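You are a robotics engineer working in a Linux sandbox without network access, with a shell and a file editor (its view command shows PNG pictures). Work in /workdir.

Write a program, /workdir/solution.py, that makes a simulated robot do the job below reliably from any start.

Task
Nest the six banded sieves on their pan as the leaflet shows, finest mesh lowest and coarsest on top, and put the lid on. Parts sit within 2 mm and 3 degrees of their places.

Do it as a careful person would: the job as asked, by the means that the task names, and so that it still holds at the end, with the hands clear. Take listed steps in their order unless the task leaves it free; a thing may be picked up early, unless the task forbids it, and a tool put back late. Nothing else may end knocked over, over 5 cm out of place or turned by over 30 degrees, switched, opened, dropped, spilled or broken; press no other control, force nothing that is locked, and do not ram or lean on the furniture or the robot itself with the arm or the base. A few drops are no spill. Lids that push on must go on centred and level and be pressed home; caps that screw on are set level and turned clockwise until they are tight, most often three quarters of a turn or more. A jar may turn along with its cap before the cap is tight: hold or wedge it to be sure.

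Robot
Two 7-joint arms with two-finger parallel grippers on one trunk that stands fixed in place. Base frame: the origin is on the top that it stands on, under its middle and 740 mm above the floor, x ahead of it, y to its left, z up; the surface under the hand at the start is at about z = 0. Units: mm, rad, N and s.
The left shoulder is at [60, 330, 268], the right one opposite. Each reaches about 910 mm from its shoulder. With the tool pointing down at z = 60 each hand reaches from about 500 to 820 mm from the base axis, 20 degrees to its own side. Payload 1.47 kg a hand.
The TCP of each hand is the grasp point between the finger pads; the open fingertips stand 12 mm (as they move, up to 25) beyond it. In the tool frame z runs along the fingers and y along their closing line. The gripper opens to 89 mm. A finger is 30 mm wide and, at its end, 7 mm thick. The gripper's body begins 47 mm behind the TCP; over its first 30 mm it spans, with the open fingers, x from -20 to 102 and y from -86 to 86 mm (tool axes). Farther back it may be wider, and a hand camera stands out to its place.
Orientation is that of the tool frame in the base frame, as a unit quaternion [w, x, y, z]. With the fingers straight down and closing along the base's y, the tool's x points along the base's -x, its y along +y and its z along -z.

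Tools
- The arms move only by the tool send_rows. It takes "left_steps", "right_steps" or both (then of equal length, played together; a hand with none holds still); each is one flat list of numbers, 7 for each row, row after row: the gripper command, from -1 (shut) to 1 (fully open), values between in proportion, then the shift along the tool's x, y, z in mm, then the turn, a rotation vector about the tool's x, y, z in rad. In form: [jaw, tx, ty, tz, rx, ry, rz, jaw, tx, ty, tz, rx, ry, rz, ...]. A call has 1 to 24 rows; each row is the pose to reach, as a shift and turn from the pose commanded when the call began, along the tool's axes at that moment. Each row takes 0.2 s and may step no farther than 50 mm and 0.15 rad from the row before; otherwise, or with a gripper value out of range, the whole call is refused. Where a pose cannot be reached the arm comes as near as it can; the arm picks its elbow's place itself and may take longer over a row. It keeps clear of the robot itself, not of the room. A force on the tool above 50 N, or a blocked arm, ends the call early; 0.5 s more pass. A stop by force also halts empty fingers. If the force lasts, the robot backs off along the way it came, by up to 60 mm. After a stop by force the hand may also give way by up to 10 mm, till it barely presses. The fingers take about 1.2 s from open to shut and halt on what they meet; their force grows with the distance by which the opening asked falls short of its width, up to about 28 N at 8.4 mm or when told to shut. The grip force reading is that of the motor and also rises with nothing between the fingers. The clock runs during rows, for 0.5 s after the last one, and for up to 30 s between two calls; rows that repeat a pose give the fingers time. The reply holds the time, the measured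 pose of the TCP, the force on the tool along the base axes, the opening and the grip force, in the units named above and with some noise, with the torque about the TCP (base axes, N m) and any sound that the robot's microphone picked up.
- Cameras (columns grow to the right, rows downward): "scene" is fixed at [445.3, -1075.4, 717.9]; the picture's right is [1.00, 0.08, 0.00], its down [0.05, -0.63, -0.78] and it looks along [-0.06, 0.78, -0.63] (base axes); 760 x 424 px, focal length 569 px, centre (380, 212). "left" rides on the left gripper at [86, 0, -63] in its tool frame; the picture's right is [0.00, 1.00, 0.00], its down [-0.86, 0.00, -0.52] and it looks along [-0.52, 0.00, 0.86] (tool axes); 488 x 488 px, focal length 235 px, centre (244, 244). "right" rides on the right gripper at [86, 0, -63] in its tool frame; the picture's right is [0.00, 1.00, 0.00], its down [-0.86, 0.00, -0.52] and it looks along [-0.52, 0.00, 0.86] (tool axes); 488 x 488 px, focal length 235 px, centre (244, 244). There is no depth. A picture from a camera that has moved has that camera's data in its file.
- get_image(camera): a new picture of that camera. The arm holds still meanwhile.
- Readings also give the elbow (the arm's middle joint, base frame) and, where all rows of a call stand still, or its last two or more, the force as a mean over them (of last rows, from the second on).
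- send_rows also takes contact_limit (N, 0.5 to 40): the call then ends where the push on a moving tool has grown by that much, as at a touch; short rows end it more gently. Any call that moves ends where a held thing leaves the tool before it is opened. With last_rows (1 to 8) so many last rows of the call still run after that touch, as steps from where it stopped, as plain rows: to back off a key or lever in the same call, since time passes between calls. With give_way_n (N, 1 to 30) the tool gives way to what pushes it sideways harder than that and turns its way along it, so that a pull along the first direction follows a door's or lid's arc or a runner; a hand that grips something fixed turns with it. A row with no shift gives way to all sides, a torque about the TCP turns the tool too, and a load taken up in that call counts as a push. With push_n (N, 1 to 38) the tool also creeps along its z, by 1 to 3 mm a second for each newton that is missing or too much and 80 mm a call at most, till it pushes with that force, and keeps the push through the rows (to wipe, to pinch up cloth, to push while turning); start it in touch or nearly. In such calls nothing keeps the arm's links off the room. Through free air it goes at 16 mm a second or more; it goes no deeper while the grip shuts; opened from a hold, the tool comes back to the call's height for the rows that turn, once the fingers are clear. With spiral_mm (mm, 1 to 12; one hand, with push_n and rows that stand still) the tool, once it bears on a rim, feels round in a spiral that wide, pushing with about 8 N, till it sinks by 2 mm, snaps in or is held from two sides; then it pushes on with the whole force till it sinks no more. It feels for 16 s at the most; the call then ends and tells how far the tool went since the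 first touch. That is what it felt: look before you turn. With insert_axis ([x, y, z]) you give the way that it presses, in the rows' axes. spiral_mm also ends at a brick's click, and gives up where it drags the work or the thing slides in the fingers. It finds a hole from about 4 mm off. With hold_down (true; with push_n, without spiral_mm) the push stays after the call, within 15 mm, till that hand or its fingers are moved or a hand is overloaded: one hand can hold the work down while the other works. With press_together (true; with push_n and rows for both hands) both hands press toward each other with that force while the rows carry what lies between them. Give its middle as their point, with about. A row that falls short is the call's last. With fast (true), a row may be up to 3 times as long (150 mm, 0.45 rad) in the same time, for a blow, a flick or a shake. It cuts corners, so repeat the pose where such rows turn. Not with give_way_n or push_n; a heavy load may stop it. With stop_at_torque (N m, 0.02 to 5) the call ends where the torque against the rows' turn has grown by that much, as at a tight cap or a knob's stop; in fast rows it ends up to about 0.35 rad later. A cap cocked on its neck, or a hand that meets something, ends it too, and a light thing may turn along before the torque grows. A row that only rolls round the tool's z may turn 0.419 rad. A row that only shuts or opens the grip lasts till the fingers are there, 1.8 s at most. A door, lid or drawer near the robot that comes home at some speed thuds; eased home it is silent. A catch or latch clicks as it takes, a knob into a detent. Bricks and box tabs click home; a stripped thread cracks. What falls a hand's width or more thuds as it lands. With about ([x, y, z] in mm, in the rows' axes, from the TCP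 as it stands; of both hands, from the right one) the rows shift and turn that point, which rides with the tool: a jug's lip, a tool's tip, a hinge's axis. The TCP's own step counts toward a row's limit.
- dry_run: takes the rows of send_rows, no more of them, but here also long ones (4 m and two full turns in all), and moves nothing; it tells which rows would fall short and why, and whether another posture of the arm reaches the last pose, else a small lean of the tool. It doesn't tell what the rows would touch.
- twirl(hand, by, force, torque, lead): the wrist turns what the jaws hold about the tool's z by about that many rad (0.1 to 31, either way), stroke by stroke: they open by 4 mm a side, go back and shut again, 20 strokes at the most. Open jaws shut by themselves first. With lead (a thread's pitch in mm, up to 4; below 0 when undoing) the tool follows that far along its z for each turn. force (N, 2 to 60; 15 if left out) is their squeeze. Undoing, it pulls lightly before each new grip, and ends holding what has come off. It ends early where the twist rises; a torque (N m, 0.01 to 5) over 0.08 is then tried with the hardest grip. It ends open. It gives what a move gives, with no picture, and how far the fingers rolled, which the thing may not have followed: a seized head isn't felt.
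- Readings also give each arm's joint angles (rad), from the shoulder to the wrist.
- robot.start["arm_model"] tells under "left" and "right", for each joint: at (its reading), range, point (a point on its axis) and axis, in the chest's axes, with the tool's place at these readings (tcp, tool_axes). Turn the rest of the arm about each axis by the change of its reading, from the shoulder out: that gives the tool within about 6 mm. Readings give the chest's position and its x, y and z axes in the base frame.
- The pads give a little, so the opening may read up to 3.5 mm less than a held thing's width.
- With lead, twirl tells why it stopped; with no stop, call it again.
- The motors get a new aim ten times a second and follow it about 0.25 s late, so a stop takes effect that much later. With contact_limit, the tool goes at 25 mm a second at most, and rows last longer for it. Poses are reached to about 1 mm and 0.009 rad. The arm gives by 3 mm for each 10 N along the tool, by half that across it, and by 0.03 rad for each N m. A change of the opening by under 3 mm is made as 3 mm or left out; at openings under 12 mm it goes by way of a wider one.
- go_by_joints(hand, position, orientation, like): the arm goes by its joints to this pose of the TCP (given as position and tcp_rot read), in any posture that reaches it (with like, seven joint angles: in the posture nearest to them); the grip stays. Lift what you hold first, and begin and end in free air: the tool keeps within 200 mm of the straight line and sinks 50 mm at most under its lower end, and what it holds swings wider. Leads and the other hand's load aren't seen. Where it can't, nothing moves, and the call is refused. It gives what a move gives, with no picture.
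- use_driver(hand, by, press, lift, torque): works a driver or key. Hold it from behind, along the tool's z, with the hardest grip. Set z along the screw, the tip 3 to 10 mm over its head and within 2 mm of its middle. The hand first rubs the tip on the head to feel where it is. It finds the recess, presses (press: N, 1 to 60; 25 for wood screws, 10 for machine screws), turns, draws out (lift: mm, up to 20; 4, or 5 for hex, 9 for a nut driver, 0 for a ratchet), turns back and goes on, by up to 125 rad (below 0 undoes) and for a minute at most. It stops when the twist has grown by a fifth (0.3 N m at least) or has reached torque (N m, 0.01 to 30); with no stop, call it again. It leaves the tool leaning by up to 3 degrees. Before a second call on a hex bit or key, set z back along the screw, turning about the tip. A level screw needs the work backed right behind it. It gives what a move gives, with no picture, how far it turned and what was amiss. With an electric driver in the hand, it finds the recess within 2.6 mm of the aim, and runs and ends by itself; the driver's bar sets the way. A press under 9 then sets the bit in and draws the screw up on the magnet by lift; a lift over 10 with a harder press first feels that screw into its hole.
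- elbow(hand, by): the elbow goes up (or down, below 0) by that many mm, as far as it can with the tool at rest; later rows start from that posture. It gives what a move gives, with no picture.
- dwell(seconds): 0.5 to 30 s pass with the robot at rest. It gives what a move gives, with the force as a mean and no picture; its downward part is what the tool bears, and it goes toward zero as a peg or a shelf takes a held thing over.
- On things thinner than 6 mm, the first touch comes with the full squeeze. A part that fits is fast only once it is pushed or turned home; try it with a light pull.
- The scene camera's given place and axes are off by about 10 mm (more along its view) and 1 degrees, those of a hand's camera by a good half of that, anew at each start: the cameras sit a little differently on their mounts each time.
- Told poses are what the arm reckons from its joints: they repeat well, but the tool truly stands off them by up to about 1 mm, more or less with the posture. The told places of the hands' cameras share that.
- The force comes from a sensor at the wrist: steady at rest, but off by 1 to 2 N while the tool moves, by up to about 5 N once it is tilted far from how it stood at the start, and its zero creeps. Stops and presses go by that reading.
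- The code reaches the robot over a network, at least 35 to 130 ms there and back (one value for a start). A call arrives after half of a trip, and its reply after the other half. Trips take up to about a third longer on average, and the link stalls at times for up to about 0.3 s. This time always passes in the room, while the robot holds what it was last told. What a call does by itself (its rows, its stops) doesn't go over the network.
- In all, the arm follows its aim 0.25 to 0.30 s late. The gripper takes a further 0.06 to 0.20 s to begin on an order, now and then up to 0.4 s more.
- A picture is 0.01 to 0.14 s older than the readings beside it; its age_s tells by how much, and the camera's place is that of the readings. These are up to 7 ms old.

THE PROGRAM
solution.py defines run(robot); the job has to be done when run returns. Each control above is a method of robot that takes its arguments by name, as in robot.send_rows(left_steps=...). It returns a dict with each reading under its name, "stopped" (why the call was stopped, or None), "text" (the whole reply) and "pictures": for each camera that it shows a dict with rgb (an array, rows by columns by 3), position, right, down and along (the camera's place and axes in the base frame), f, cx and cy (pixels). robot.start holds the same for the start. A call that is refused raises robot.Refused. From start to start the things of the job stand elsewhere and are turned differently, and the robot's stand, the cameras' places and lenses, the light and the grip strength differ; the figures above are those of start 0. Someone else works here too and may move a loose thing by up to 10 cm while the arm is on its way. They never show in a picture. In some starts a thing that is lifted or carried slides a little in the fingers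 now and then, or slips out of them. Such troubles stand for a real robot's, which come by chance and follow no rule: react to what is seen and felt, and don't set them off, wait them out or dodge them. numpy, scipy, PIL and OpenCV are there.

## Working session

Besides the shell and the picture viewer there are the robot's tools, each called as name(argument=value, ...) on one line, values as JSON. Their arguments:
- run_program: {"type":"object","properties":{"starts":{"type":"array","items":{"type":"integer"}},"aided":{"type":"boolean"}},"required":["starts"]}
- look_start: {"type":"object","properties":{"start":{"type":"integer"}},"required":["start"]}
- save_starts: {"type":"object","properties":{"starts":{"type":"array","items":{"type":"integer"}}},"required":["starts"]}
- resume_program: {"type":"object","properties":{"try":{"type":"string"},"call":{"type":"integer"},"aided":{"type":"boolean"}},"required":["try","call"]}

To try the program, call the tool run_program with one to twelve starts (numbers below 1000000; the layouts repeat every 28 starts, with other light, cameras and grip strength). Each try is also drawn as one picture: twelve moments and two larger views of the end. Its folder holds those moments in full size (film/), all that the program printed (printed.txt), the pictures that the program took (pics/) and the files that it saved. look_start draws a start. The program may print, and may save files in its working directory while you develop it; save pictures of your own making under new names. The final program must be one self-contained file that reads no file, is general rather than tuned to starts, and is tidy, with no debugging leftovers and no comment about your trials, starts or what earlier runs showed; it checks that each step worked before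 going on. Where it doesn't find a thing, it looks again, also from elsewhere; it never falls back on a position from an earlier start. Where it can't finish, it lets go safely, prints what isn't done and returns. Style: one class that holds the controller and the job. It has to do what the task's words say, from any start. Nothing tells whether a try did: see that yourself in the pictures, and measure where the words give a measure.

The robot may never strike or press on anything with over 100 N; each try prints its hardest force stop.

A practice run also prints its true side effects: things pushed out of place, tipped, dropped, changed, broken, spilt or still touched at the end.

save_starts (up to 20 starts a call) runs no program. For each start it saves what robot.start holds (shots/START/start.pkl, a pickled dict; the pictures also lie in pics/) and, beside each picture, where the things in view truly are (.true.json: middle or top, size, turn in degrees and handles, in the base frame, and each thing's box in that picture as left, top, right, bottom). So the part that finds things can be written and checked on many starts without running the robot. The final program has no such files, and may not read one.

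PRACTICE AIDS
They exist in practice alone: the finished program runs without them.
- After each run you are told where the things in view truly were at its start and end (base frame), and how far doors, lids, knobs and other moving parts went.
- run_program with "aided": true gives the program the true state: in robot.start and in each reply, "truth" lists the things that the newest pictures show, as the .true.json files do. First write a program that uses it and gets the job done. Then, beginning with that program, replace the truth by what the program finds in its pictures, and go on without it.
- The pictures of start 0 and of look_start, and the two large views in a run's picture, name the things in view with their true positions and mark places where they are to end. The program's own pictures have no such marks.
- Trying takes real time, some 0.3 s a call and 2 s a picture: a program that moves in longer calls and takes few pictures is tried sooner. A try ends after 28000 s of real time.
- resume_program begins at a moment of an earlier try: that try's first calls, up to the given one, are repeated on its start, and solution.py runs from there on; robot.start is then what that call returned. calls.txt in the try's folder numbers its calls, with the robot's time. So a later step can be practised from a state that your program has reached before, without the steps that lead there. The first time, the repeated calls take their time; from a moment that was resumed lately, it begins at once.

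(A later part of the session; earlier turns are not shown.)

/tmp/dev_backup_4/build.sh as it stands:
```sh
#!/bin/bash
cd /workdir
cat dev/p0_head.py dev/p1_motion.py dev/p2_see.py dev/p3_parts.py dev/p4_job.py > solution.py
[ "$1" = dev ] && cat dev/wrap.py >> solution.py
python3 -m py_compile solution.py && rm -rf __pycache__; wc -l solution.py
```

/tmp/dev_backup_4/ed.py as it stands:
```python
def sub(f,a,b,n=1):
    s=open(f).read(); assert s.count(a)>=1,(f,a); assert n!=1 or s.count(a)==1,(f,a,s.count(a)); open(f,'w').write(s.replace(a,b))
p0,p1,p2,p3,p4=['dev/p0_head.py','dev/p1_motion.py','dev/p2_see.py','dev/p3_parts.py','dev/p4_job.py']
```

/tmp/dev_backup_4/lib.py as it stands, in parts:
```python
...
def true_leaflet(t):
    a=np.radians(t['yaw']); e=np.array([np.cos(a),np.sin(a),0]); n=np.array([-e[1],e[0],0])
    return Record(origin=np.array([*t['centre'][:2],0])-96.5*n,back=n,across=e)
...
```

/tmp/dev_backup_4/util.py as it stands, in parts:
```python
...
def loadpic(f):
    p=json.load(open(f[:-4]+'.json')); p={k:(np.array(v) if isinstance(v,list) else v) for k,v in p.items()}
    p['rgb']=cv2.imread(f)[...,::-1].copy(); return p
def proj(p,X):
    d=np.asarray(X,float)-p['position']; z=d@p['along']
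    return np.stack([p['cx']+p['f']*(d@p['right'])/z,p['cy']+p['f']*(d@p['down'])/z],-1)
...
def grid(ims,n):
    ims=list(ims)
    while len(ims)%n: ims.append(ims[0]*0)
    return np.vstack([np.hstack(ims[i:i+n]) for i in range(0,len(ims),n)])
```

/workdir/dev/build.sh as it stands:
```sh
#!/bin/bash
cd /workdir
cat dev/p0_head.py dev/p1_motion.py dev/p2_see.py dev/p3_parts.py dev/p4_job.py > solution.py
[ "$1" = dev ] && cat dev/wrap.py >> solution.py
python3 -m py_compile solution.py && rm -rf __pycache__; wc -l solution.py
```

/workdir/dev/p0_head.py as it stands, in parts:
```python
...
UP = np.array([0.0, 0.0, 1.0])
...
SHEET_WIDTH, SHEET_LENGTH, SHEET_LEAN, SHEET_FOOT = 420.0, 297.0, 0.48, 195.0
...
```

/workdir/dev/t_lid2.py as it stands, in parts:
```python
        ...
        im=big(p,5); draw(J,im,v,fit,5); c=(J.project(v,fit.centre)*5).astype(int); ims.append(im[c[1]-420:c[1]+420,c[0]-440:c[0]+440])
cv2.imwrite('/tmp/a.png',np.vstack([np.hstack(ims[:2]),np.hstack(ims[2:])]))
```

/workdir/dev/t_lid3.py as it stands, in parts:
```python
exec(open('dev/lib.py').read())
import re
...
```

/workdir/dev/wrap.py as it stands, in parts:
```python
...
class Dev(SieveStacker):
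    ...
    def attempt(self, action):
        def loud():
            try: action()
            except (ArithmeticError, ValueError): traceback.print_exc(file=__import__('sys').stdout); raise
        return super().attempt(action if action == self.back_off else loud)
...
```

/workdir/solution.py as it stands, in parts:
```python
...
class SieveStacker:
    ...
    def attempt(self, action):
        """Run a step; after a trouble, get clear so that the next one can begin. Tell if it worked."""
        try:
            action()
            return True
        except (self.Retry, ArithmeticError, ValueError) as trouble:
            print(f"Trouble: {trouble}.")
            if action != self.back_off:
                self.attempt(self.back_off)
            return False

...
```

```bash
cd /workdir; cat > /tmp/e.py <<'E'
exec(open('dev/ed.py').read())
sub(p4,"except (self.Retry, ArithmeticError, ValueError) as trouble:","except (self.Retry, ArithmeticError, LookupError, ValueError) as trouble:")
sub('dev/wrap.py',"except (ArithmeticError, ValueError):","except (ArithmeticError, LookupError, ValueError):")
E
python3 /tmp/e.py; dev/build.sh; grep -n "truth\|open(\|pickle\|debug" solution.py; tail -45 solution.py; cp solution.py dev/final_v1.py
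```

```text
1258 solution.py
                self.set_opening(hand, max(self.opening[hand], 24.0))
            if self.clearance(hand, self.joints(hand), self.opening[hand], self.held)[0] < 15:
                self.move(hand, self.pose(hand)[0] + 45 * UP, step=10, contact_limit=15)

    def withdraw(self):
        """Set down what is still held, and take the hands out of the way."""
        if self.held is not None:
            self.attempt(lambda: self.put_on_table(self.free_places(self.held.name)))
        if self.held is not None:
            hand, drop = self.held.hand, self.held_place().centre[2] - HEIGHT[self.held.name] + 8
            self.move(hand, self.pose(hand)[0] - drop * UP, step=3, contact_limit=4)
            self.let_go()
        if self.working is not None:
            hand = self.working
            position, axes = self.pose(hand)
            above = self.solve(hand, position + 2 * HOVER * UP, axes)[0]
            free = self.clearance(hand, above, FULL_OPENING)[0] > 25
            self.travel(hand, above if free else self.rest_posture(hand))

    def attempt(self, action):
        """Run a step; after a trouble, get clear so that the next one can begin. Tell if it worked."""
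        try:
            action()
            return True
        except (self.Retry, ArithmeticError, LookupError, ValueError) as trouble:
            print(f"Trouble: {trouble}.")
            if action != self.back_off:
                self.attempt(self.back_off)
            return False

    def do_job(self):
        """Build the stack part by part, get clear, and tell how far the job has come."""
        steps = Counter()
        while len(self.stacked) < len(ORDER) and steps[len(self.stacked)] < PATIENCE:
            steps[len(self.stacked)] += 1
            self.attempt(self.step)
        any(self.attempt(self.withdraw) for _ in range(3))
        if len(self.stacked) == len(ORDER):
            print("Done: the six sieves are nested on their pan, with the lid on.")
        else:
            print("Not done. Not seated on the stack: " + ", ".join(ORDER[len(self.stacked):]) + ".")


def run(robot):
    SieveStacker(robot).do_job()
```

run_program(starts=[14,15,16,17,18,19,20,21,22,23,24,25])

```text
start 14: the program ran to its end; ended at 403 s after 261 calls; force stops 0; side effects: none; picture: runs/015_start14/film.png
truly, at the start (base frame, mm): red-banded sieve middle [383.0, -388.0, 19.0], turned -174.0 degrees; blue-banded sieve middle [357.0, 254.0, 19.0], turned 173.0 degrees; yellow-banded sieve middle [136.0, -171.0, 19.0], turned 20.0 degrees; green-banded sieve middle [442.0, -28.0, 19.0], turned -55.0 degrees; white-banded sieve middle [167.0, -546.0, 19.0], turned -35.0 degrees; black-banded sieve middle [244.0, 32.0, 19.0], turned 56.0 degrees; small sieve lid middle [480.0, -548.0, 17.0], turned -47.0 degrees; sieve stack leaflet middle [652.0, -49.0, 133.0], turned -90.0 degrees; small sieve pan middle [275.0, -150.0, 15.0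], turned -90.0 degrees
truly, at the end (base frame, mm): red-banded sieve middle [276.0, -149.0, 41.0], turned -135.0 degrees; blue-banded sieve middle [276.0, -149.0, 71.0], turned 134.0 degrees; yellow-banded sieve middle [276.0, -149.0, 101.0], turned -67.0 degrees; green-banded sieve middle [276.0, -149.0, 131.0], turned -43.0 degrees; white-banded sieve middle [275.0, -149.0, 161.0], turned 92.0 degrees; black-banded sieve middle [275.0, -149.0, 192.0], turned 45.0 degrees; small sieve lid middle [276.0, -149.0, 219.0], turned 26.0 degrees; small sieve pan middle [276.0, -150.0, 15.0], turned -90.0 degrees
Done: the six sieves are nested on their pan, with the lid on.

start 15: the program ran to its end; ended at 476 s after 280 calls; force stops 0; side effects: none; picture: runs/015_start15/film.png
truly, at the start (base frame, mm): red-banded sieve middle [432.0, -64.0, 19.0], turned 18.0 degrees; blue-banded sieve middle [92.0, 180.0, 19.0], turned 23.0 degrees; yellow-banded sieve middle [194.0, -120.0, 19.0], turned -104.0 degrees; green-banded sieve middle [452.0, 353.0, 19.0], turned 20.0 degrees; white-banded sieve middle [236.0, -282.0, 19.0], turned 44.0 degrees; black-banded sieve middle [430.0, 119.0, 19.0], turned 12.0 degrees; small sieve lid middle [406.0, -249.0, 17.0], turned 20.0 degrees; sieve stack leaflet middle [665.0, 48.0, 133.0], turned -89.0 degrees; small sieve pan middle [275.0, 50.0, 15.0], turned -90.0 degrees; moisture tin middle [690.0, -430.0, 19.0], turned -90.0 degrees
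truly, at the end (base frame, mm): red-banded sieve middle [275.0, 48.0, 41.0], turned 47.0 degrees; blue-banded sieve middle [275.0, 48.0, 71.0], turned 2.0 degrees; yellow-banded sieve middle [275.0, 48.0, 101.0], turned -88.0 degrees; green-banded sieve middle [275.0, 48.0, 131.0], turned -44.0 degrees; white-banded sieve middle [276.0, 48.0, 161.0], turned 69.0 degrees; black-banded sieve middle [276.0, 48.0, 191.0], turned 0.0 degrees; small sieve lid middle [276.0, 48.0, 219.0], turned 35.0 degrees; small sieve pan middle [275.0, 48.0, 15.0], turned -90.0 degrees
Done: the six sieves are nested on their pan, with the lid on.

start 16: the program ran to its end; ended at 538 s after 340 calls; force stops 0; side effects: none; picture: runs/015_start16/film.png
truly, at the start (base frame, mm): red-banded sieve middle [317.0, -72.0, 19.0], turned 60.0 degrees; blue-banded sieve middle [-101.0, -135.0, 19.0], turned -165.0 degrees; yellow-banded sieve middle [443.0, -195.0, 19.0], turned 60.0 degrees; green-banded sieve middle [96.0, 82.0, 19.0], turned 64.0 degrees; white-banded sieve middle [386.0, -411.0, 19.0], turned 57.0 degrees; black-banded sieve middle [120.0, -90.0, 19.0], turned 135.0 degrees; small sieve lid middle [668.0, -313.0, 17.0], turned -53.0 degrees; sieve stack leaflet middle [478.0, 72.0, 133.0], turned -44.0 degrees; small sieve pan middle [230.0, -194.0, 15.0], turned -45.0 degrees
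truly, at the end (base frame, mm): red-banded sieve middle [230.0, -194.0, 41.0], turned 44.0 degrees; blue-banded sieve middle [230.0, -195.0, 71.0], turned 89.0 degrees; yellow-banded sieve middle [231.0, -195.0, 101.0], turned 89.0 degrees; green-banded sieve middle [231.0, -195.0, 131.0], turned 22.0 degrees; white-banded sieve middle [230.0, -195.0, 161.0], turned 111.0 degrees; black-banded sieve middle [230.0, -195.0, 191.0], turned 66.0 degrees; small sieve lid middle [231.0, -195.0, 219.0], turned -11.0 degrees; sieve stack leaflet middle [478.0, 72.0, 133.0], turned -44.0 degrees; small sieve pan middle [230.0, -194.0, 15.0], turned -45.0 degrees; sealed sample jar middle [240.0, 410.0, 57.0], turned -25.0 degrees
Trouble: the lid part slipped out of the fingers.
Trouble: the lid part slipped out of the fingers.
Done: the six sieves are nested on their pan, with the lid on.

start 17: the program ran to its end; ended at 444 s after 278 calls; force stops 0; side effects: none; picture: runs/015_start17/film.png
truly, at the start (base frame, mm): red-banded sieve middle [346.0, -370.0, 19.0], turned -5.0 degrees; blue-banded sieve middle [186.0, 124.0, 19.0], turned 78.0 degrees; yellow-banded sieve middle [210.0, -347.0, 19.0], turned -95.0 degrees; green-banded sieve middle [373.0, 37.0, 19.0], turned -126.0 degrees; white-banded sieve middle [221.0, -570.0, 19.0], turned -146.0 degrees; black-banded sieve middle [160.0, -41.0, 19.0], turned -58.0 degrees; small sieve lid middle [396.0, -577.0, 17.0], turned -79.0 degrees; sieve stack leaflet middle [632.0, -248.0, 133.0], turned -95.0 degrees; small sieve pan middle [275.0, -200.0, 15.0], turned -90.0 degrees; sealed sample jar middle [710.0, 220.0, 57.0], turned -70.0 degrees
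truly, at the end (base frame, mm): red-banded sieve middle [274.0, -201.0, 41.0], turned 46.0 degrees; blue-banded sieve middle [274.0, -201.0, 71.0], turned 25.0 degrees; yellow-banded sieve middle [274.0, -201.0, 101.0], turned -110.0 degrees; green-banded sieve middle [274.0, -201.0, 131.0], turned -132.0 degrees; white-banded sieve middle [274.0, -201.0, 161.0], turned -63.0 degrees; black-banded sieve middle [274.0, -201.0, 191.0], turned -108.0 degrees; small sieve lid middle [274.0, -201.0, 219.0], turned -6.0 degrees; small sieve pan middle [274.0, -201.0, 15.0], turned -89.0 degrees
Trouble: the black part isn't where it was expected.
Done: the six sieves are nested on their pan, with the lid on.

start 18: the program ran to its end; ended at 494 s after 319 calls; force stops 0; side effects: none; picture: runs/015_start18/film.png
truly, at the start (base frame, mm): red-banded sieve middle [555.0, -292.0, 19.0], turned 47.0 degrees; blue-banded sieve middle [48.0, -120.0, 19.0], turned -140.0 degrees; yellow-banded sieve middle [394.0, -254.0, 19.0], turned -55.0 degrees; green-banded sieve middle [273.0, -20.0, 19.0], turned 56.0 degrees; white-banded sieve middle [298.0, -504.0, 19.0], turned -139.0 degrees; black-banded sieve middle [182.0, 93.0, 19.0], turned 114.0 degrees; small sieve lid middle [716.0, -362.0, 17.0], turned 136.0 degrees; sieve stack leaflet middle [470.0, 61.0, 133.0], turned -45.0 degrees; small sieve pan middle [230.0, -194.0, 15.0], turned -45.0 degrees
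truly, at the end (base frame, mm): red-banded sieve middle [229.0, -192.0, 41.0], turned 89.0 degrees; blue-banded sieve middle [229.0, -193.0, 71.0], turned -114.0 degrees; yellow-banded sieve middle [229.0, -193.0, 101.0], turned -70.0 degrees; green-banded sieve middle [229.0, -193.0, 131.0], turned 64.0 degrees; white-banded sieve middle [229.0, -193.0, 161.0], turned -50.0 degrees; black-banded sieve middle [229.0, -193.0, 191.0], turned 85.0 degrees; small sieve lid middle [229.0, -193.0, 219.0], turned -167.0 degrees; sieve stack leaflet middle [470.0, 61.0, 133.0], turned -45.0 degrees; sealed sample jar middle [240.0, 410.0, 57.0], turned -25.0 degrees; small sieve pan middle [229.0, -193.0, 15.0], turned -46.0 degrees
Trouble: the red part isn't where it was expected.
Trouble: the blue part isn't where it was expected.
Trouble: the white part isn't where it was expected.
Trouble: the lid part isn't where it was expected.
Done: the six sieves are nested on their pan, with the lid on.

start 19: the program ran to its end; ended at 399 s after 254 calls; force stops 0; side effects: none; picture: runs/015_start19/film.png
truly, at the start (base frame, mm): red-banded sieve middle [339.0, -403.0, 19.0], turned 2.0 degrees; blue-banded sieve middle [145.0, 36.0, 19.0], turned 157.0 degrees; yellow-banded sieve middle [425.0, -201.0, 19.0], turned -144.0 degrees; green-banded sieve middle [383.0, 0.0, 19.0], turned 22.0 degrees; white-banded sieve middle [351.0, -564.0, 19.0], turned -78.0 degrees; black-banded sieve middle [119.0, -130.0, 19.0], turned 2.0 degrees; small sieve lid middle [505.0, -594.0, 17.0], turned 173.0 degrees; sieve stack leaflet middle [639.0, -131.0, 133.0], turned -93.0 degrees; small sieve pan middle [275.0, -250.0, 15.0], turned -90.0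 degrees
truly, at the end (base frame, mm): red-banded sieve middle [274.0, -250.0, 41.0], turned 22.0 degrees; blue-banded sieve middle [274.0, -250.0, 71.0], turned 114.0 degrees; yellow-banded sieve middle [274.0, -250.0, 101.0], turned -156.0 degrees; green-banded sieve middle [274.0, -250.0, 131.0], turned 0.0 degrees; white-banded sieve middle [274.0, -250.0, 161.0], turned -23.0 degrees; black-banded sieve middle [274.0, -250.0, 191.0], turned -68.0 degrees; small sieve lid middle [275.0, -249.0, 219.0], turned -130.0 degrees; small sieve pan middle [274.0, -250.0, 15.0], turned -90.0 degrees
Trouble: the blue part isn't where it was expected.
Trouble: the white part isn't where it was expected.
Trouble: the lid part slipped out of the fingers.
Done: the six sieves are nested on their pan, with the lid on.

start 20: the program ran to its end; ended at 414 s after 259 calls; force stops 0; side effects: none; picture: runs/015_start20/film.png
truly, at the start (base frame, mm): red-banded sieve middle [402.0, -208.0, 19.0], turned -82.0 degrees; blue-banded sieve middle [412.0, 160.0, 19.0], turned -90.0 degrees; yellow-banded sieve middle [250.0, -236.0, 19.0], turned -97.0 degrees; green-banded sieve middle [263.0, 113.0, 19.0], turned 73.0 degrees; white-banded sieve middle [235.0, -383.0, 19.0], turned 29.0 degrees; black-banded sieve middle [427.0, -19.0, 19.0], turned 96.0 degrees; small sieve lid middle [341.0, -544.0, 17.0], turned -179.0 degrees; sieve stack leaflet middle [639.0, -11.0, 133.0], turned -93.0 degrees; small sieve pan middle [275.0, -50.0, 15.0], turned -90.0 degrees
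truly, at the end (base frame, mm): red-banded sieve middle [274.0, -50.0, 41.0], turned -46.0 degrees; blue-banded sieve middle [274.0, -50.0, 71.0], turned -92.0 degrees; yellow-banded sieve middle [274.0, -50.0, 101.0], turned -92.0 degrees; green-banded sieve middle [274.0, -50.0, 131.0], turned 67.0 degrees; white-banded sieve middle [274.0, -50.0, 161.0], turned 67.0 degrees; black-banded sieve middle [274.0, -50.0, 192.0], turned 109.0 degrees; small sieve lid middle [275.0, -50.0, 219.0], turned -88.0 degrees; small sieve pan middle [274.0, -50.0, 15.0], turned -91.0 degrees
Trouble: the red part isn't where it was expected.
Trouble: the white part slipped out of the fingers.
Done: the six sieves are nested on their pan, with the lid on.

start 21: the program ran to its end; ended at 395 s after 244 calls; force stops 0; side effects: none; picture: runs/015_start21/film.png
truly, at the start (base frame, mm): red-banded sieve middle [366.0, -304.0, 19.0], turned 102.0 degrees; blue-banded sieve middle [297.0, 119.0, 19.0], turned 105.0 degrees; yellow-banded sieve middle [206.0, -394.0, 19.0], turned -77.0 degrees; green-banded sieve middle [359.0, -107.0, 19.0], turned -115.0 degrees; white-banded sieve middle [98.0, -533.0, 19.0], turned 177.0 degrees; black-banded sieve middle [177.0, -94.0, 19.0], turned -96.0 degrees; small sieve lid middle [423.0, -520.0, 17.0], turned 107.0 degrees; sieve stack leaflet middle [575.0, -132.0, 133.0], turned -88.0 degrees; sealed sample jar middle [660.0, 170.0, 57.0], turned -70.0 degrees; sealed sample jar middle [640.0, 280.0, 57.0], turned -90.0 degrees
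truly, at the end (base frame, mm): red-banded sieve middle [224.0, -250.0, 41.0], turned 113.0 degrees; blue-banded sieve middle [224.0, -250.0, 71.0], turned 68.0 degrees; yellow-banded sieve middle [224.0, -250.0, 101.0], turned -88.0 degrees; green-banded sieve middle [224.0, -250.0, 131.0], turned -131.0 degrees; white-banded sieve middle [224.0, -250.0, 161.0], turned -87.0 degrees; black-banded sieve middle [224.0, -250.0, 191.0], turned -155.0 degrees; small sieve lid middle [224.0, -250.0, 219.0], turned 171.0 degrees; small sieve pan middle [224.0, -250.0, 15.0], turned -90.0 degrees
Trouble: the green part isn't where it was expected.
Done: the six sieves are nested on their pan, with the lid on.

start 22: the program ran to its end; ended at 366 s after 240 calls; force stops 0; side effects: none; picture: runs/015_start22/film.png
truly, at the start (base frame, mm): red-banded sieve middle [422.0, -270.0, 19.0], turned -31.0 degrees; blue-banded sieve middle [366.0, 182.0, 19.0], turned -73.0 degrees; yellow-banded sieve middle [224.0, -380.0, 19.0], turned -177.0 degrees; green-banded sieve middle [315.0, 0.0, 19.0], turned -93.0 degrees; white-banded sieve middle [262.0, -531.0, 19.0], turned 81.0 degrees; black-banded sieve middle [138.0, 66.0, 19.0], turned -134.0 degrees; small sieve lid middle [473.0, -525.0, 17.0], turned -20.0 degrees; sieve stack leaflet middle [661.0, -204.0, 133.0], turned -90.0 degrees; small sieve pan middle [275.0, -150.0, 15.0], turned -90.0 degrees
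truly, at the end (base frame, mm): red-banded sieve middle [274.0, -149.0, 41.0], turned 2.0 degrees; blue-banded sieve middle [274.0, -149.0, 71.0], turned -86.0 degrees; yellow-banded sieve middle [274.0, -148.0, 101.0], turned -64.0 degrees; green-banded sieve middle [274.0, -148.0, 132.0], turned -102.0 degrees; white-banded sieve middle [274.0, -148.0, 162.0], turned 168.0 degrees; black-banded sieve middle [274.0, -149.0, 192.0], turned -169.0 degrees; small sieve lid middle [274.0, -149.0, 219.0], turned 44.0 degrees; small sieve pan middle [274.0, -149.0, 15.0], turned -89.0 degrees
Trouble: the blue part isn't where it was expected.
Done: the six sieves are nested on their pan, with the lid on.

start 23: the program ran to its end; ended at 426 s after 267 calls; force stops 0; side effects: none; picture: runs/015_start23/film.png
truly, at the start (base frame, mm): red-banded sieve middle [495.0, -328.0, 19.0], turned -35.0 degrees; blue-banded sieve middle [138.0, 83.0, 19.0], turned -28.0 degrees; yellow-banded sieve middle [423.0, -70.0, 19.0], turned 45.0 degrees; green-banded sieve middle [260.0, -6.0, 19.0], turned 133.0 degrees; white-banded sieve middle [312.0, -442.0, 19.0], turned -18.0 degrees; black-banded sieve middle [127.0, -174.0, 19.0], turned -58.0 degrees; small sieve lid middle [735.0, -302.0, 17.0], turned 139.0 degrees; sieve stack leaflet middle [553.0, 59.0, 133.0], turned -41.0 degrees; small sieve pan middle [301.0, -194.0, 15.0], turned -45.0 degrees
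truly, at the end (base frame, mm): red-banded sieve middle [300.0, -198.0, 41.0], turned 3.0 degrees; blue-banded sieve middle [300.0, -198.0, 71.0], turned -86.0 degrees; yellow-banded sieve middle [300.0, -198.0, 101.0], turned 28.0 degrees; green-banded sieve middle [300.0, -198.0, 131.0], turned 97.0 degrees; white-banded sieve middle [300.0, -198.0, 161.0], turned 29.0 degrees; black-banded sieve middle [300.0, -198.0, 191.0], turned -173.0 degrees; small sieve lid middle [301.0, -198.0, 219.0], turned 157.0 degrees; small sieve pan middle [300.0, -198.0, 15.0], turned -43.0 degrees; sealed sample jar middle [311.0, 410.0, 57.0], turned -25.0 degrees
Trouble: the red part isn't where it was expected.
Done: the six sieves are nested on their pan, with the lid on.

start 24: the program ran to its end; ended at 382 s after 249 calls; force stops 0; side effects: none; picture: runs/015_start24/film.png
truly, at the start (base frame, mm): red-banded sieve middle [432.0, -337.0, 19.0], turned -180.0 degrees; blue-banded sieve middle [249.0, 107.0, 19.0], turned 73.0 degrees; yellow-banded sieve middle [187.0, -422.0, 19.0], turned 76.0 degrees; green-banded sieve middle [393.0, -104.0, 19.0], turned -148.0 degrees; white-banded sieve middle [271.0, -582.0, 19.0], turned -62.0 degrees; black-banded sieve middle [228.0, -86.0, 19.0], turned 148.0 degrees; small sieve lid middle [530.0, -581.0, 17.0], turned 90.0 degrees; sieve stack leaflet middle [612.0, -175.0, 133.0], turned -87.0 degrees; sealed sample jar middle [710.0, 170.0, 57.0], turned -70.0 degrees; small sieve pan middle [275.0, -250.0, 15.0], turned -90.0 degrees
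truly, at the end (base frame, mm): red-banded sieve middle [275.0, -251.0, 41.0], turned -157.0 degrees; blue-banded sieve middle [275.0, -251.0, 71.0], turned 24.0 degrees; yellow-banded sieve middle [274.0, -251.0, 101.0], turned 70.0 degrees; green-banded sieve middle [274.0, -251.0, 131.0], turned -155.0 degrees; white-banded sieve middle [274.0, -251.0, 161.0], turned 4.0 degrees; black-banded sieve middle [274.0, -251.0, 191.0], turned 117.0 degrees; small sieve lid middle [274.0, -250.0, 219.0], turned 143.0 degrees; small sieve pan middle [275.0, -251.0, 15.0], turned -90.0 degrees
Trouble: the red part isn't where it was expected.
Done: the six sieves are nested on their pan, with the lid on.

start 25: the program ran to its end; ended at 407 s after 268 calls; force stops 0; side effects: none; picture: runs/015_start25/film.png
truly, at the start (base frame, mm): red-banded sieve middle [549.0, -187.0, 19.0], turned -36.0 degrees; blue-banded sieve middle [100.0, -89.0, 19.0], turned 125.0 degrees; yellow-banded sieve middle [408.0, -301.0, 19.0], turned -49.0 degrees; green-banded sieve middle [208.0, 56.0, 19.0], turned -162.0 degrees; white-banded sieve middle [426.0, -494.0, 19.0], turned 90.0 degrees; black-banded sieve middle [382.0, -61.0, 19.0], turned -88.0 degrees; small sieve lid middle [673.0, -427.0, 17.0], turned -11.0 degrees; sieve stack leaflet middle [581.0, 63.0, 133.0], turned -46.0 degrees; small sieve pan middle [301.0, -194.0, 15.0], turned -45.0 degrees
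truly, at the end (base frame, mm): red-banded sieve middle [297.0, -193.0, 41.0], turned -47.0 degrees; blue-banded sieve middle [297.0, -193.0, 71.0], turned 86.0 degrees; yellow-banded sieve middle [297.0, -193.0, 101.0], turned -28.0 degrees; green-banded sieve middle [297.0, -193.0, 131.0], turned 173.0 degrees; white-banded sieve middle [297.0, -193.0, 161.0], turned 150.0 degrees; black-banded sieve middle [297.0, -193.0, 191.0], turned -97.0 degrees; small sieve lid middle [298.0, -193.0, 219.0], turned 43.0 degrees; sealed sample jar middle [311.0, 410.0, 57.0], turned -25.0 degrees; small sieve pan middle [297.0, -193.0, 15.0], turned -46.0 degrees
Trouble: the lid part isn't where it was expected.
Trouble: the fingers missed the lid part.
Trouble: the lid part isn't where it was expected.
Done: the six sieves are nested on their pan, with the lid on.
```

```bash
cd /workdir; ls runs/015_start25 runs/015_start25/film; head -c 1500 runs/015_start25/calls.txt; python3 - <<'E'
from PIL import Image
import glob
for f in sorted(glob.glob('/workdir/runs/015_start25/film/*'))[:20]: print(f, Image.open(f).size)
E
```

```text
runs/015_start25:
calls.txt
film
film.png
pics
printed.txt
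solution.py

runs/015_start25/film:
00_0s.png
01_26s.png
02_50s.png
03_73s.png
04_97s.png
05_121s.png
06_144s.png
07_180s.png
08_223s.png
09_279s.png
10_346s.png
11_407s.png
1 8.1 s go_by_joints
2 9.9 s go_by_joints
3 10.0 s get_image
4 14.4 s go_by_joints
5 14.5 s get_image
6 18.8 s go_by_joints
7 19.9 s dwell
8 20.0 s get_image
9 23.0 s go_by_joints
10 24.1 s dwell
11 24.1 s get_image
12 26.1 s go_by_joints
13 27.1 s dwell
14 27.2 s get_image
15 30.2 s go_by_joints
16 31.3 s dwell
17 31.4 s get_image
18 34.4 s go_by_joints
19 35.5 s dwell
20 35.5 s get_image
21 38.9 s send_rows
22 42.7 s go_by_joints
23 42.8 s get_image
24 44.0 s send_rows
25 44.1 s get_image
26 46.8 s send_rows
27 48.6 s send_rows
28 50.4 s send_rows
29 52.2 s go_by_joints
30 53.2 s dwell
31 53.3 s get_image
32 54.7 s send_rows
33 54.7 s get_image
34 56.1 s send_rows
35 57.3 s send_rows
36 59.7 s send_rows
37 61.7 s send_rows
38 63.6 s send_rows
39 65.6 s send_rows
40 67.4 s send_rows
41 69.4 s send_rows
42 71.2 s send_rows
43 73.3 s send_rows
44 75.1 s send_rows
45 77.1 s send_rows
46 78.9 s send_rows
47 81.0 s send_rows
48 83.0 s send_rows
49 84.8 s send_rows
50 84.9 s get_image
51 86.1 s send_rows
52 86.2 s get_image
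53 88.8 s send_rows
54 90.5 s send_rows
55 91.7 s send_rows
56 93.2 s send_rows
57 95.2 s send_rows
58 97.1 s send_rows
59 99.1 s send_rows
60 100.9 s send_rows
61 102.9 s send_rows
62 104.7 s send_rows
63 106.8 s send_rows
64 108.6 s send_rows
65 110.6 s send_rows
66 112.4 s send_rows
67 114.4 s send_rows
68 115.9 s send_rows
69 117.7 s send_rows
70 117.7 s get_image
71 119.4 s go_by_joints
72 119.5 s get_image
73 120.8 s send_rows
74 120.8 s get_image
75 123./workdir/runs/015_start25/film/00_0s.png (640, 400)
/workdir/runs/015_start25/film/01_26s.png (640, 400)
/workdir/runs/015_start25/film/02_50s.png (640, 400)
/workdir/runs/015_start25/film/03_73s.png (640, 400)
/workdir/runs/015_start25/film/04_97s.png (640, 400)
/workdir/runs/015_start25/film/05_121s.png (640, 400)
/workdir/runs/015_start25/film/06_144s.png (640, 400)
/workdir/runs/015_start25/film/07_180s.png (640, 400)
/workdir/runs/015_start25/film/08_223s.png (640, 400)
/workdir/runs/015_start25/film/09_279s.png (640, 400)
/workdir/runs/015_start25/film/10_346s.png (640, 400)
/workdir/runs/015_start25/film/11_407s.png (640, 400)
```

View /workdir/runs/015_start25/film.png

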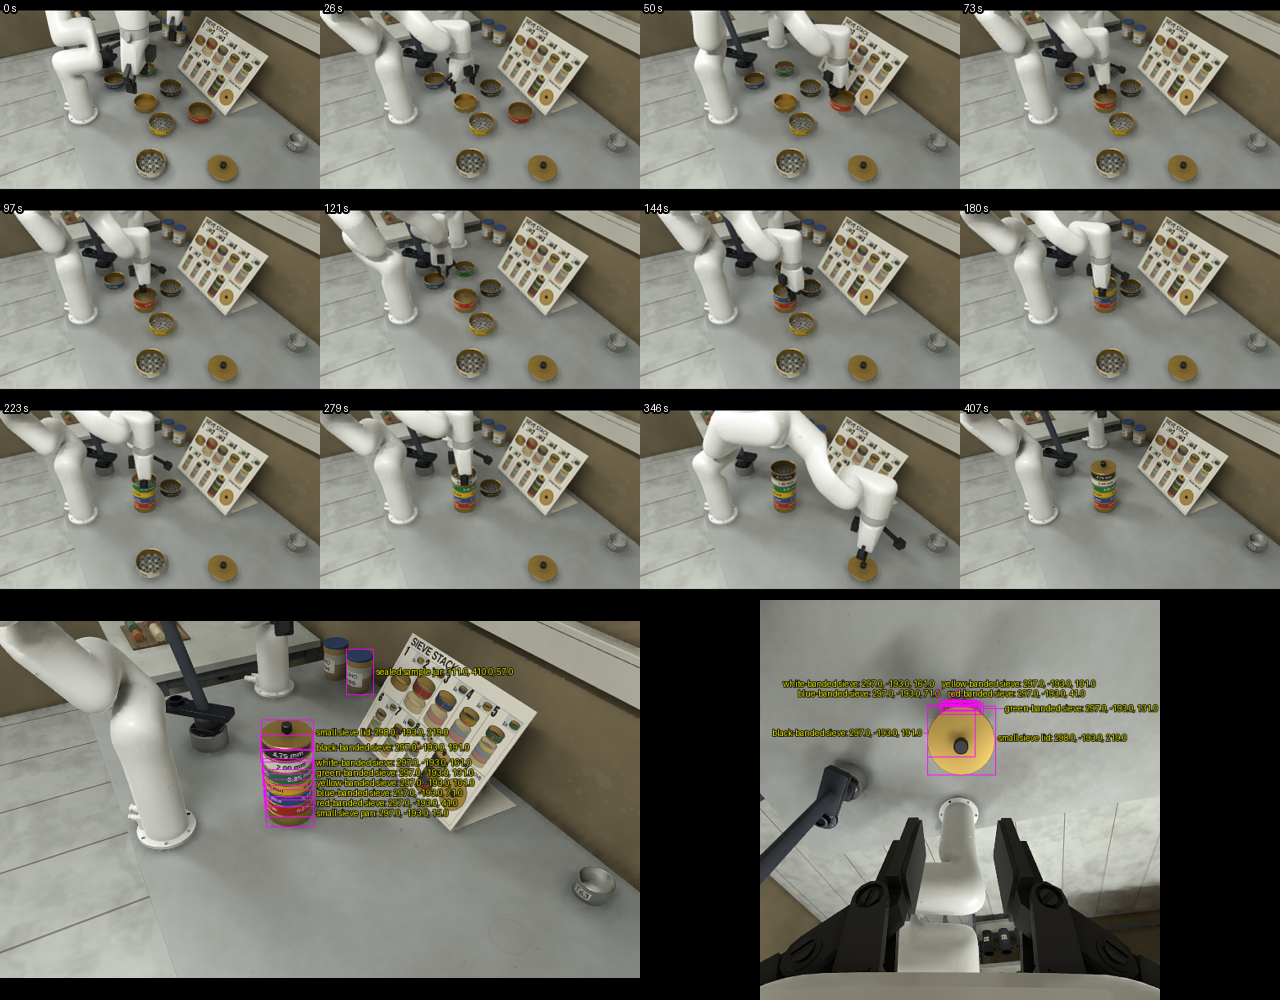

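View /workdir/runs/015_start16/film.png

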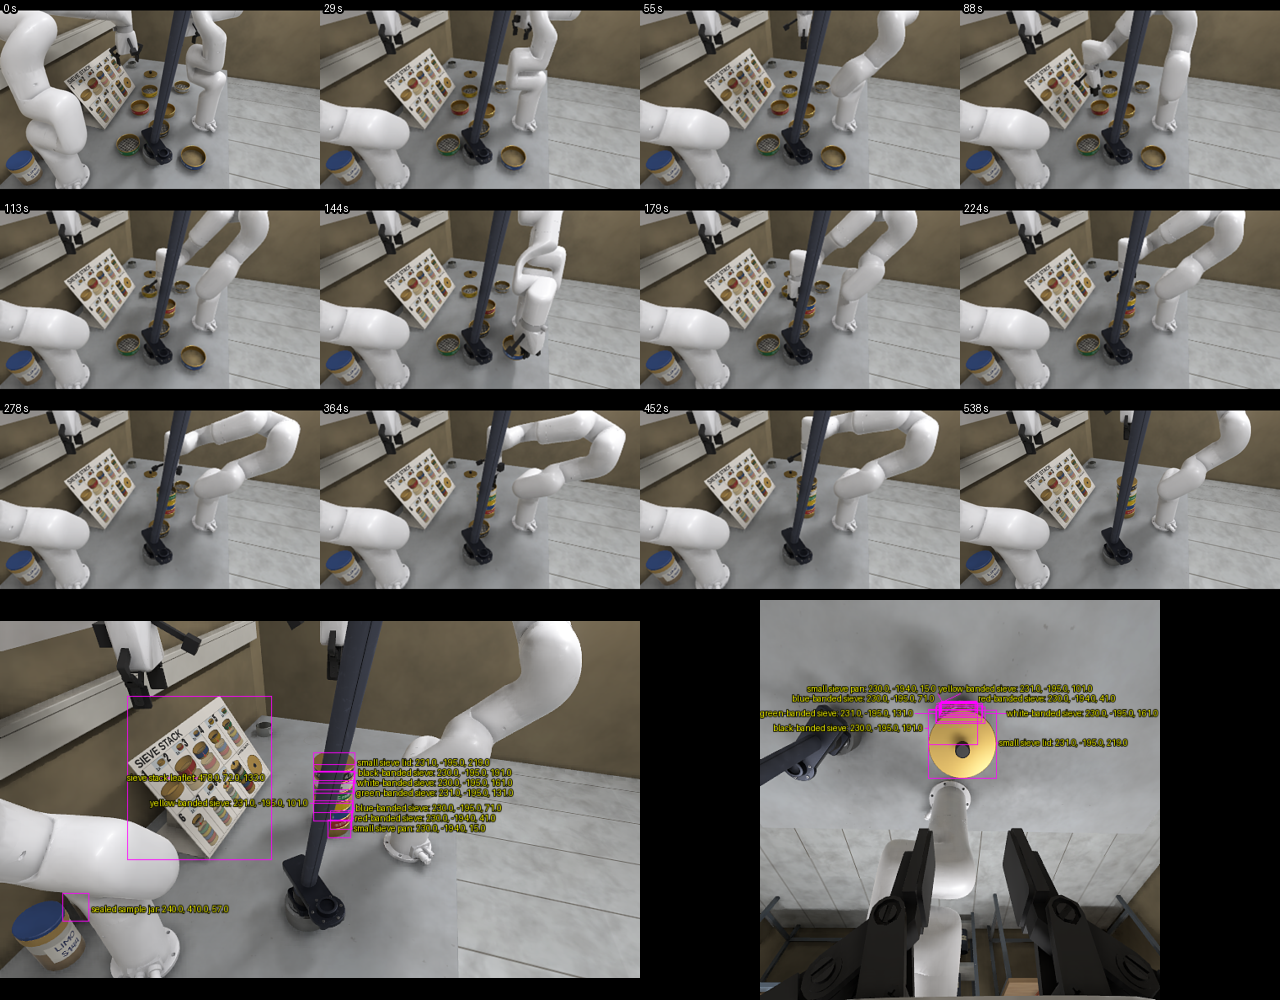

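```bash
cd /workdir; cat dev/util.py | head -30; cat runs/015_start25/pics/000_left.json | head -c 600; echo; sed -n 222,245p runs/015_start25/calls.txt | tr '\n' ';'; ls runs/015_start25/pics/*.png | tail -12
```

```text
import numpy as np, cv2, pickle, json, glob
np.set_printoptions(precision=2, suppress=True, linewidth=160)
DEV=[0,1,2,3,4,5,6,7,9,10,11,12,13]
def start(i): return pickle.load(open(f'/workdir/shots/{i}/start.pkl','rb'))
def things(i):
    th={}
    for c in ['scene','left','right']:
        for t in json.load(open(f'/workdir/shots/{i}/pics/000_{c}.true.json'))['things']: th[t['name']]=t
    return th
def loadpic(f):
    p=json.load(open(f[:-4]+'.json')); p={k:(np.array(v) if isinstance(v,list) else v) for k,v in p.items()}
    p['rgb']=cv2.imread(f)[...,::-1].copy(); return p
def proj(p,X):
    d=np.asarray(X,float)-p['position']; z=d@p['along']
    return np.stack([p['cx']+p['f']*(d@p['right'])/z,p['cy']+p['f']*(d@p['down'])/z],-1)
def ray(p,u,v):
    d=p['along']+p['right']*(u-p['cx'])/p['f']+p['down']*(v-p['cy'])/p['f']; return d/np.linalg.norm(d)
def grid(ims,n):
    ims=list(ims)
    while len(ims)%n: ims.append(ims[0]*0)
    return np.vstack([np.hstack(ims[i:i+n]) for i in range(0,len(ims),n)])
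{"position": [302.4, -45.7, 367.1], "right": [-0.001, 1.0, 0.0001], "down": [0.8559, 0.0008, 0.5171], "along": [0.5171, 0.0006, -0.8559], "f": 235.3, "cx": 244.0, "cy": 244.0, "age_s": 0.098}
222 340.1 s get_image;223 341.7 s send_rows;224 343.2 s go_by_joints;225 345.6 s go_by_joints;226 345.7 s get_image;227 347.5 s go_by_joints;228 347.6 s get_image;229 348.8 s send_rows;230 349.0 s get_image;231 351.7 s send_rows;232 353.5 s send_rows;233 355.1 s send_rows;234 357.7 s send_rows;235 359.2 s send_rows;236 360.3 s go_by_joints;237 360.3 s get_image;238 362.1 s go_by_joints;239 362.1 s get_image;240 363.4 s send_rows;241 363.4 s get_image;242 366.1 s send_rows;243 367.7 s send_rows;244 369.6 s send_rows;245 371.3 s go_by_joints;runs/015_start25/pics/239_right.png
runs/015_start25/pics/242_right.png
runs/015_start25/pics/260_right.png
runs/015_start25/pics/265_right.png
runs/015_start25/pics/267_right.png
runs/015_start25/pics/269_right.png
runs/015_start25/pics/276_right.png
runs/015_start25/pics/278_right.png
runs/015_start25/pics/280_right.png
runs/015_start25/pics/288_right.png
runs/015_start25/pics/290_right.png
runs/015_start25/pics/308_right.png
```

```bash
cd /workdir; cat > dev/t_leaf2.py <<'E'
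exec(open('dev/lib.py').read())
LEAF={14:(652,-49,-90),15:(665,48,-89),16:(478,72,-44),17:(632,-248,-95),18:(470,61,-45),19:(639,-131,-93),20:(639,-11,-93),21:(575,-132,-88),22:(661,-204,-90),23:(553,59,-41),24:(612,-175,-87),25:(581,63,-46)}
ims=[]
for s,(x,y,a) in LEAF.items():
    L=true_leaflet({'yaw':a,'centre':[x,y,0]}); slope=L.back*np.sin(SHEET_LEAN)+UP*np.cos(SHEET_LEAN)
    u,v=np.meshgrid(np.arange(-220,220,1.),np.arange(305,-10,-1.)); P=L.origin+u[...,None]*L.across+v[...,None]*slope
    n=np.cross(L.across,slope); best=[]
    for f in glob.glob(f'runs/015_start{s}/pics/*.json'):
        p=json.load(open(f)); p={k:np.array(w) for k,w in p.items()}
        C=P[::15,::20]; d=C-p['position']; px=proj(p,C); ok=(d@p['along']>0)&(px>0).all(-1)&(px[...,0]<2*p['cx'])&(px[...,1]<(2*p['cy'] if 'scene' in f else 330))
        res=p['f']**2*np.abs(d@n)/np.abs(d@p['along'])**3
        best.append((ok.mean()**6*np.sqrt(res)[ok].mean() if ok.any() else 0,f))
    f=max(best)[1][:-5]+'.png'; p=loadpic(f)
    im=cv2.remap(p['rgb'][...,::-1].copy(),proj(p,P).astype(np.float32),None,cv2.INTER_CUBIC); cv2.putText(im,str(s),(380,25),0,.9,(255,0,255),2); ims.append(im)
cv2.imwrite('/tmp/a.png',grid(ims,4))
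ims=[cv2.imread(f) for f in sorted(glob.glob('runs/015_start25/pics/*_right.png'))[-11:-3]]
cv2.imwrite('/tmp/b.png',grid(ims,4))
E
python3 dev/t_leaf2.py
```

```text
(no output)
```

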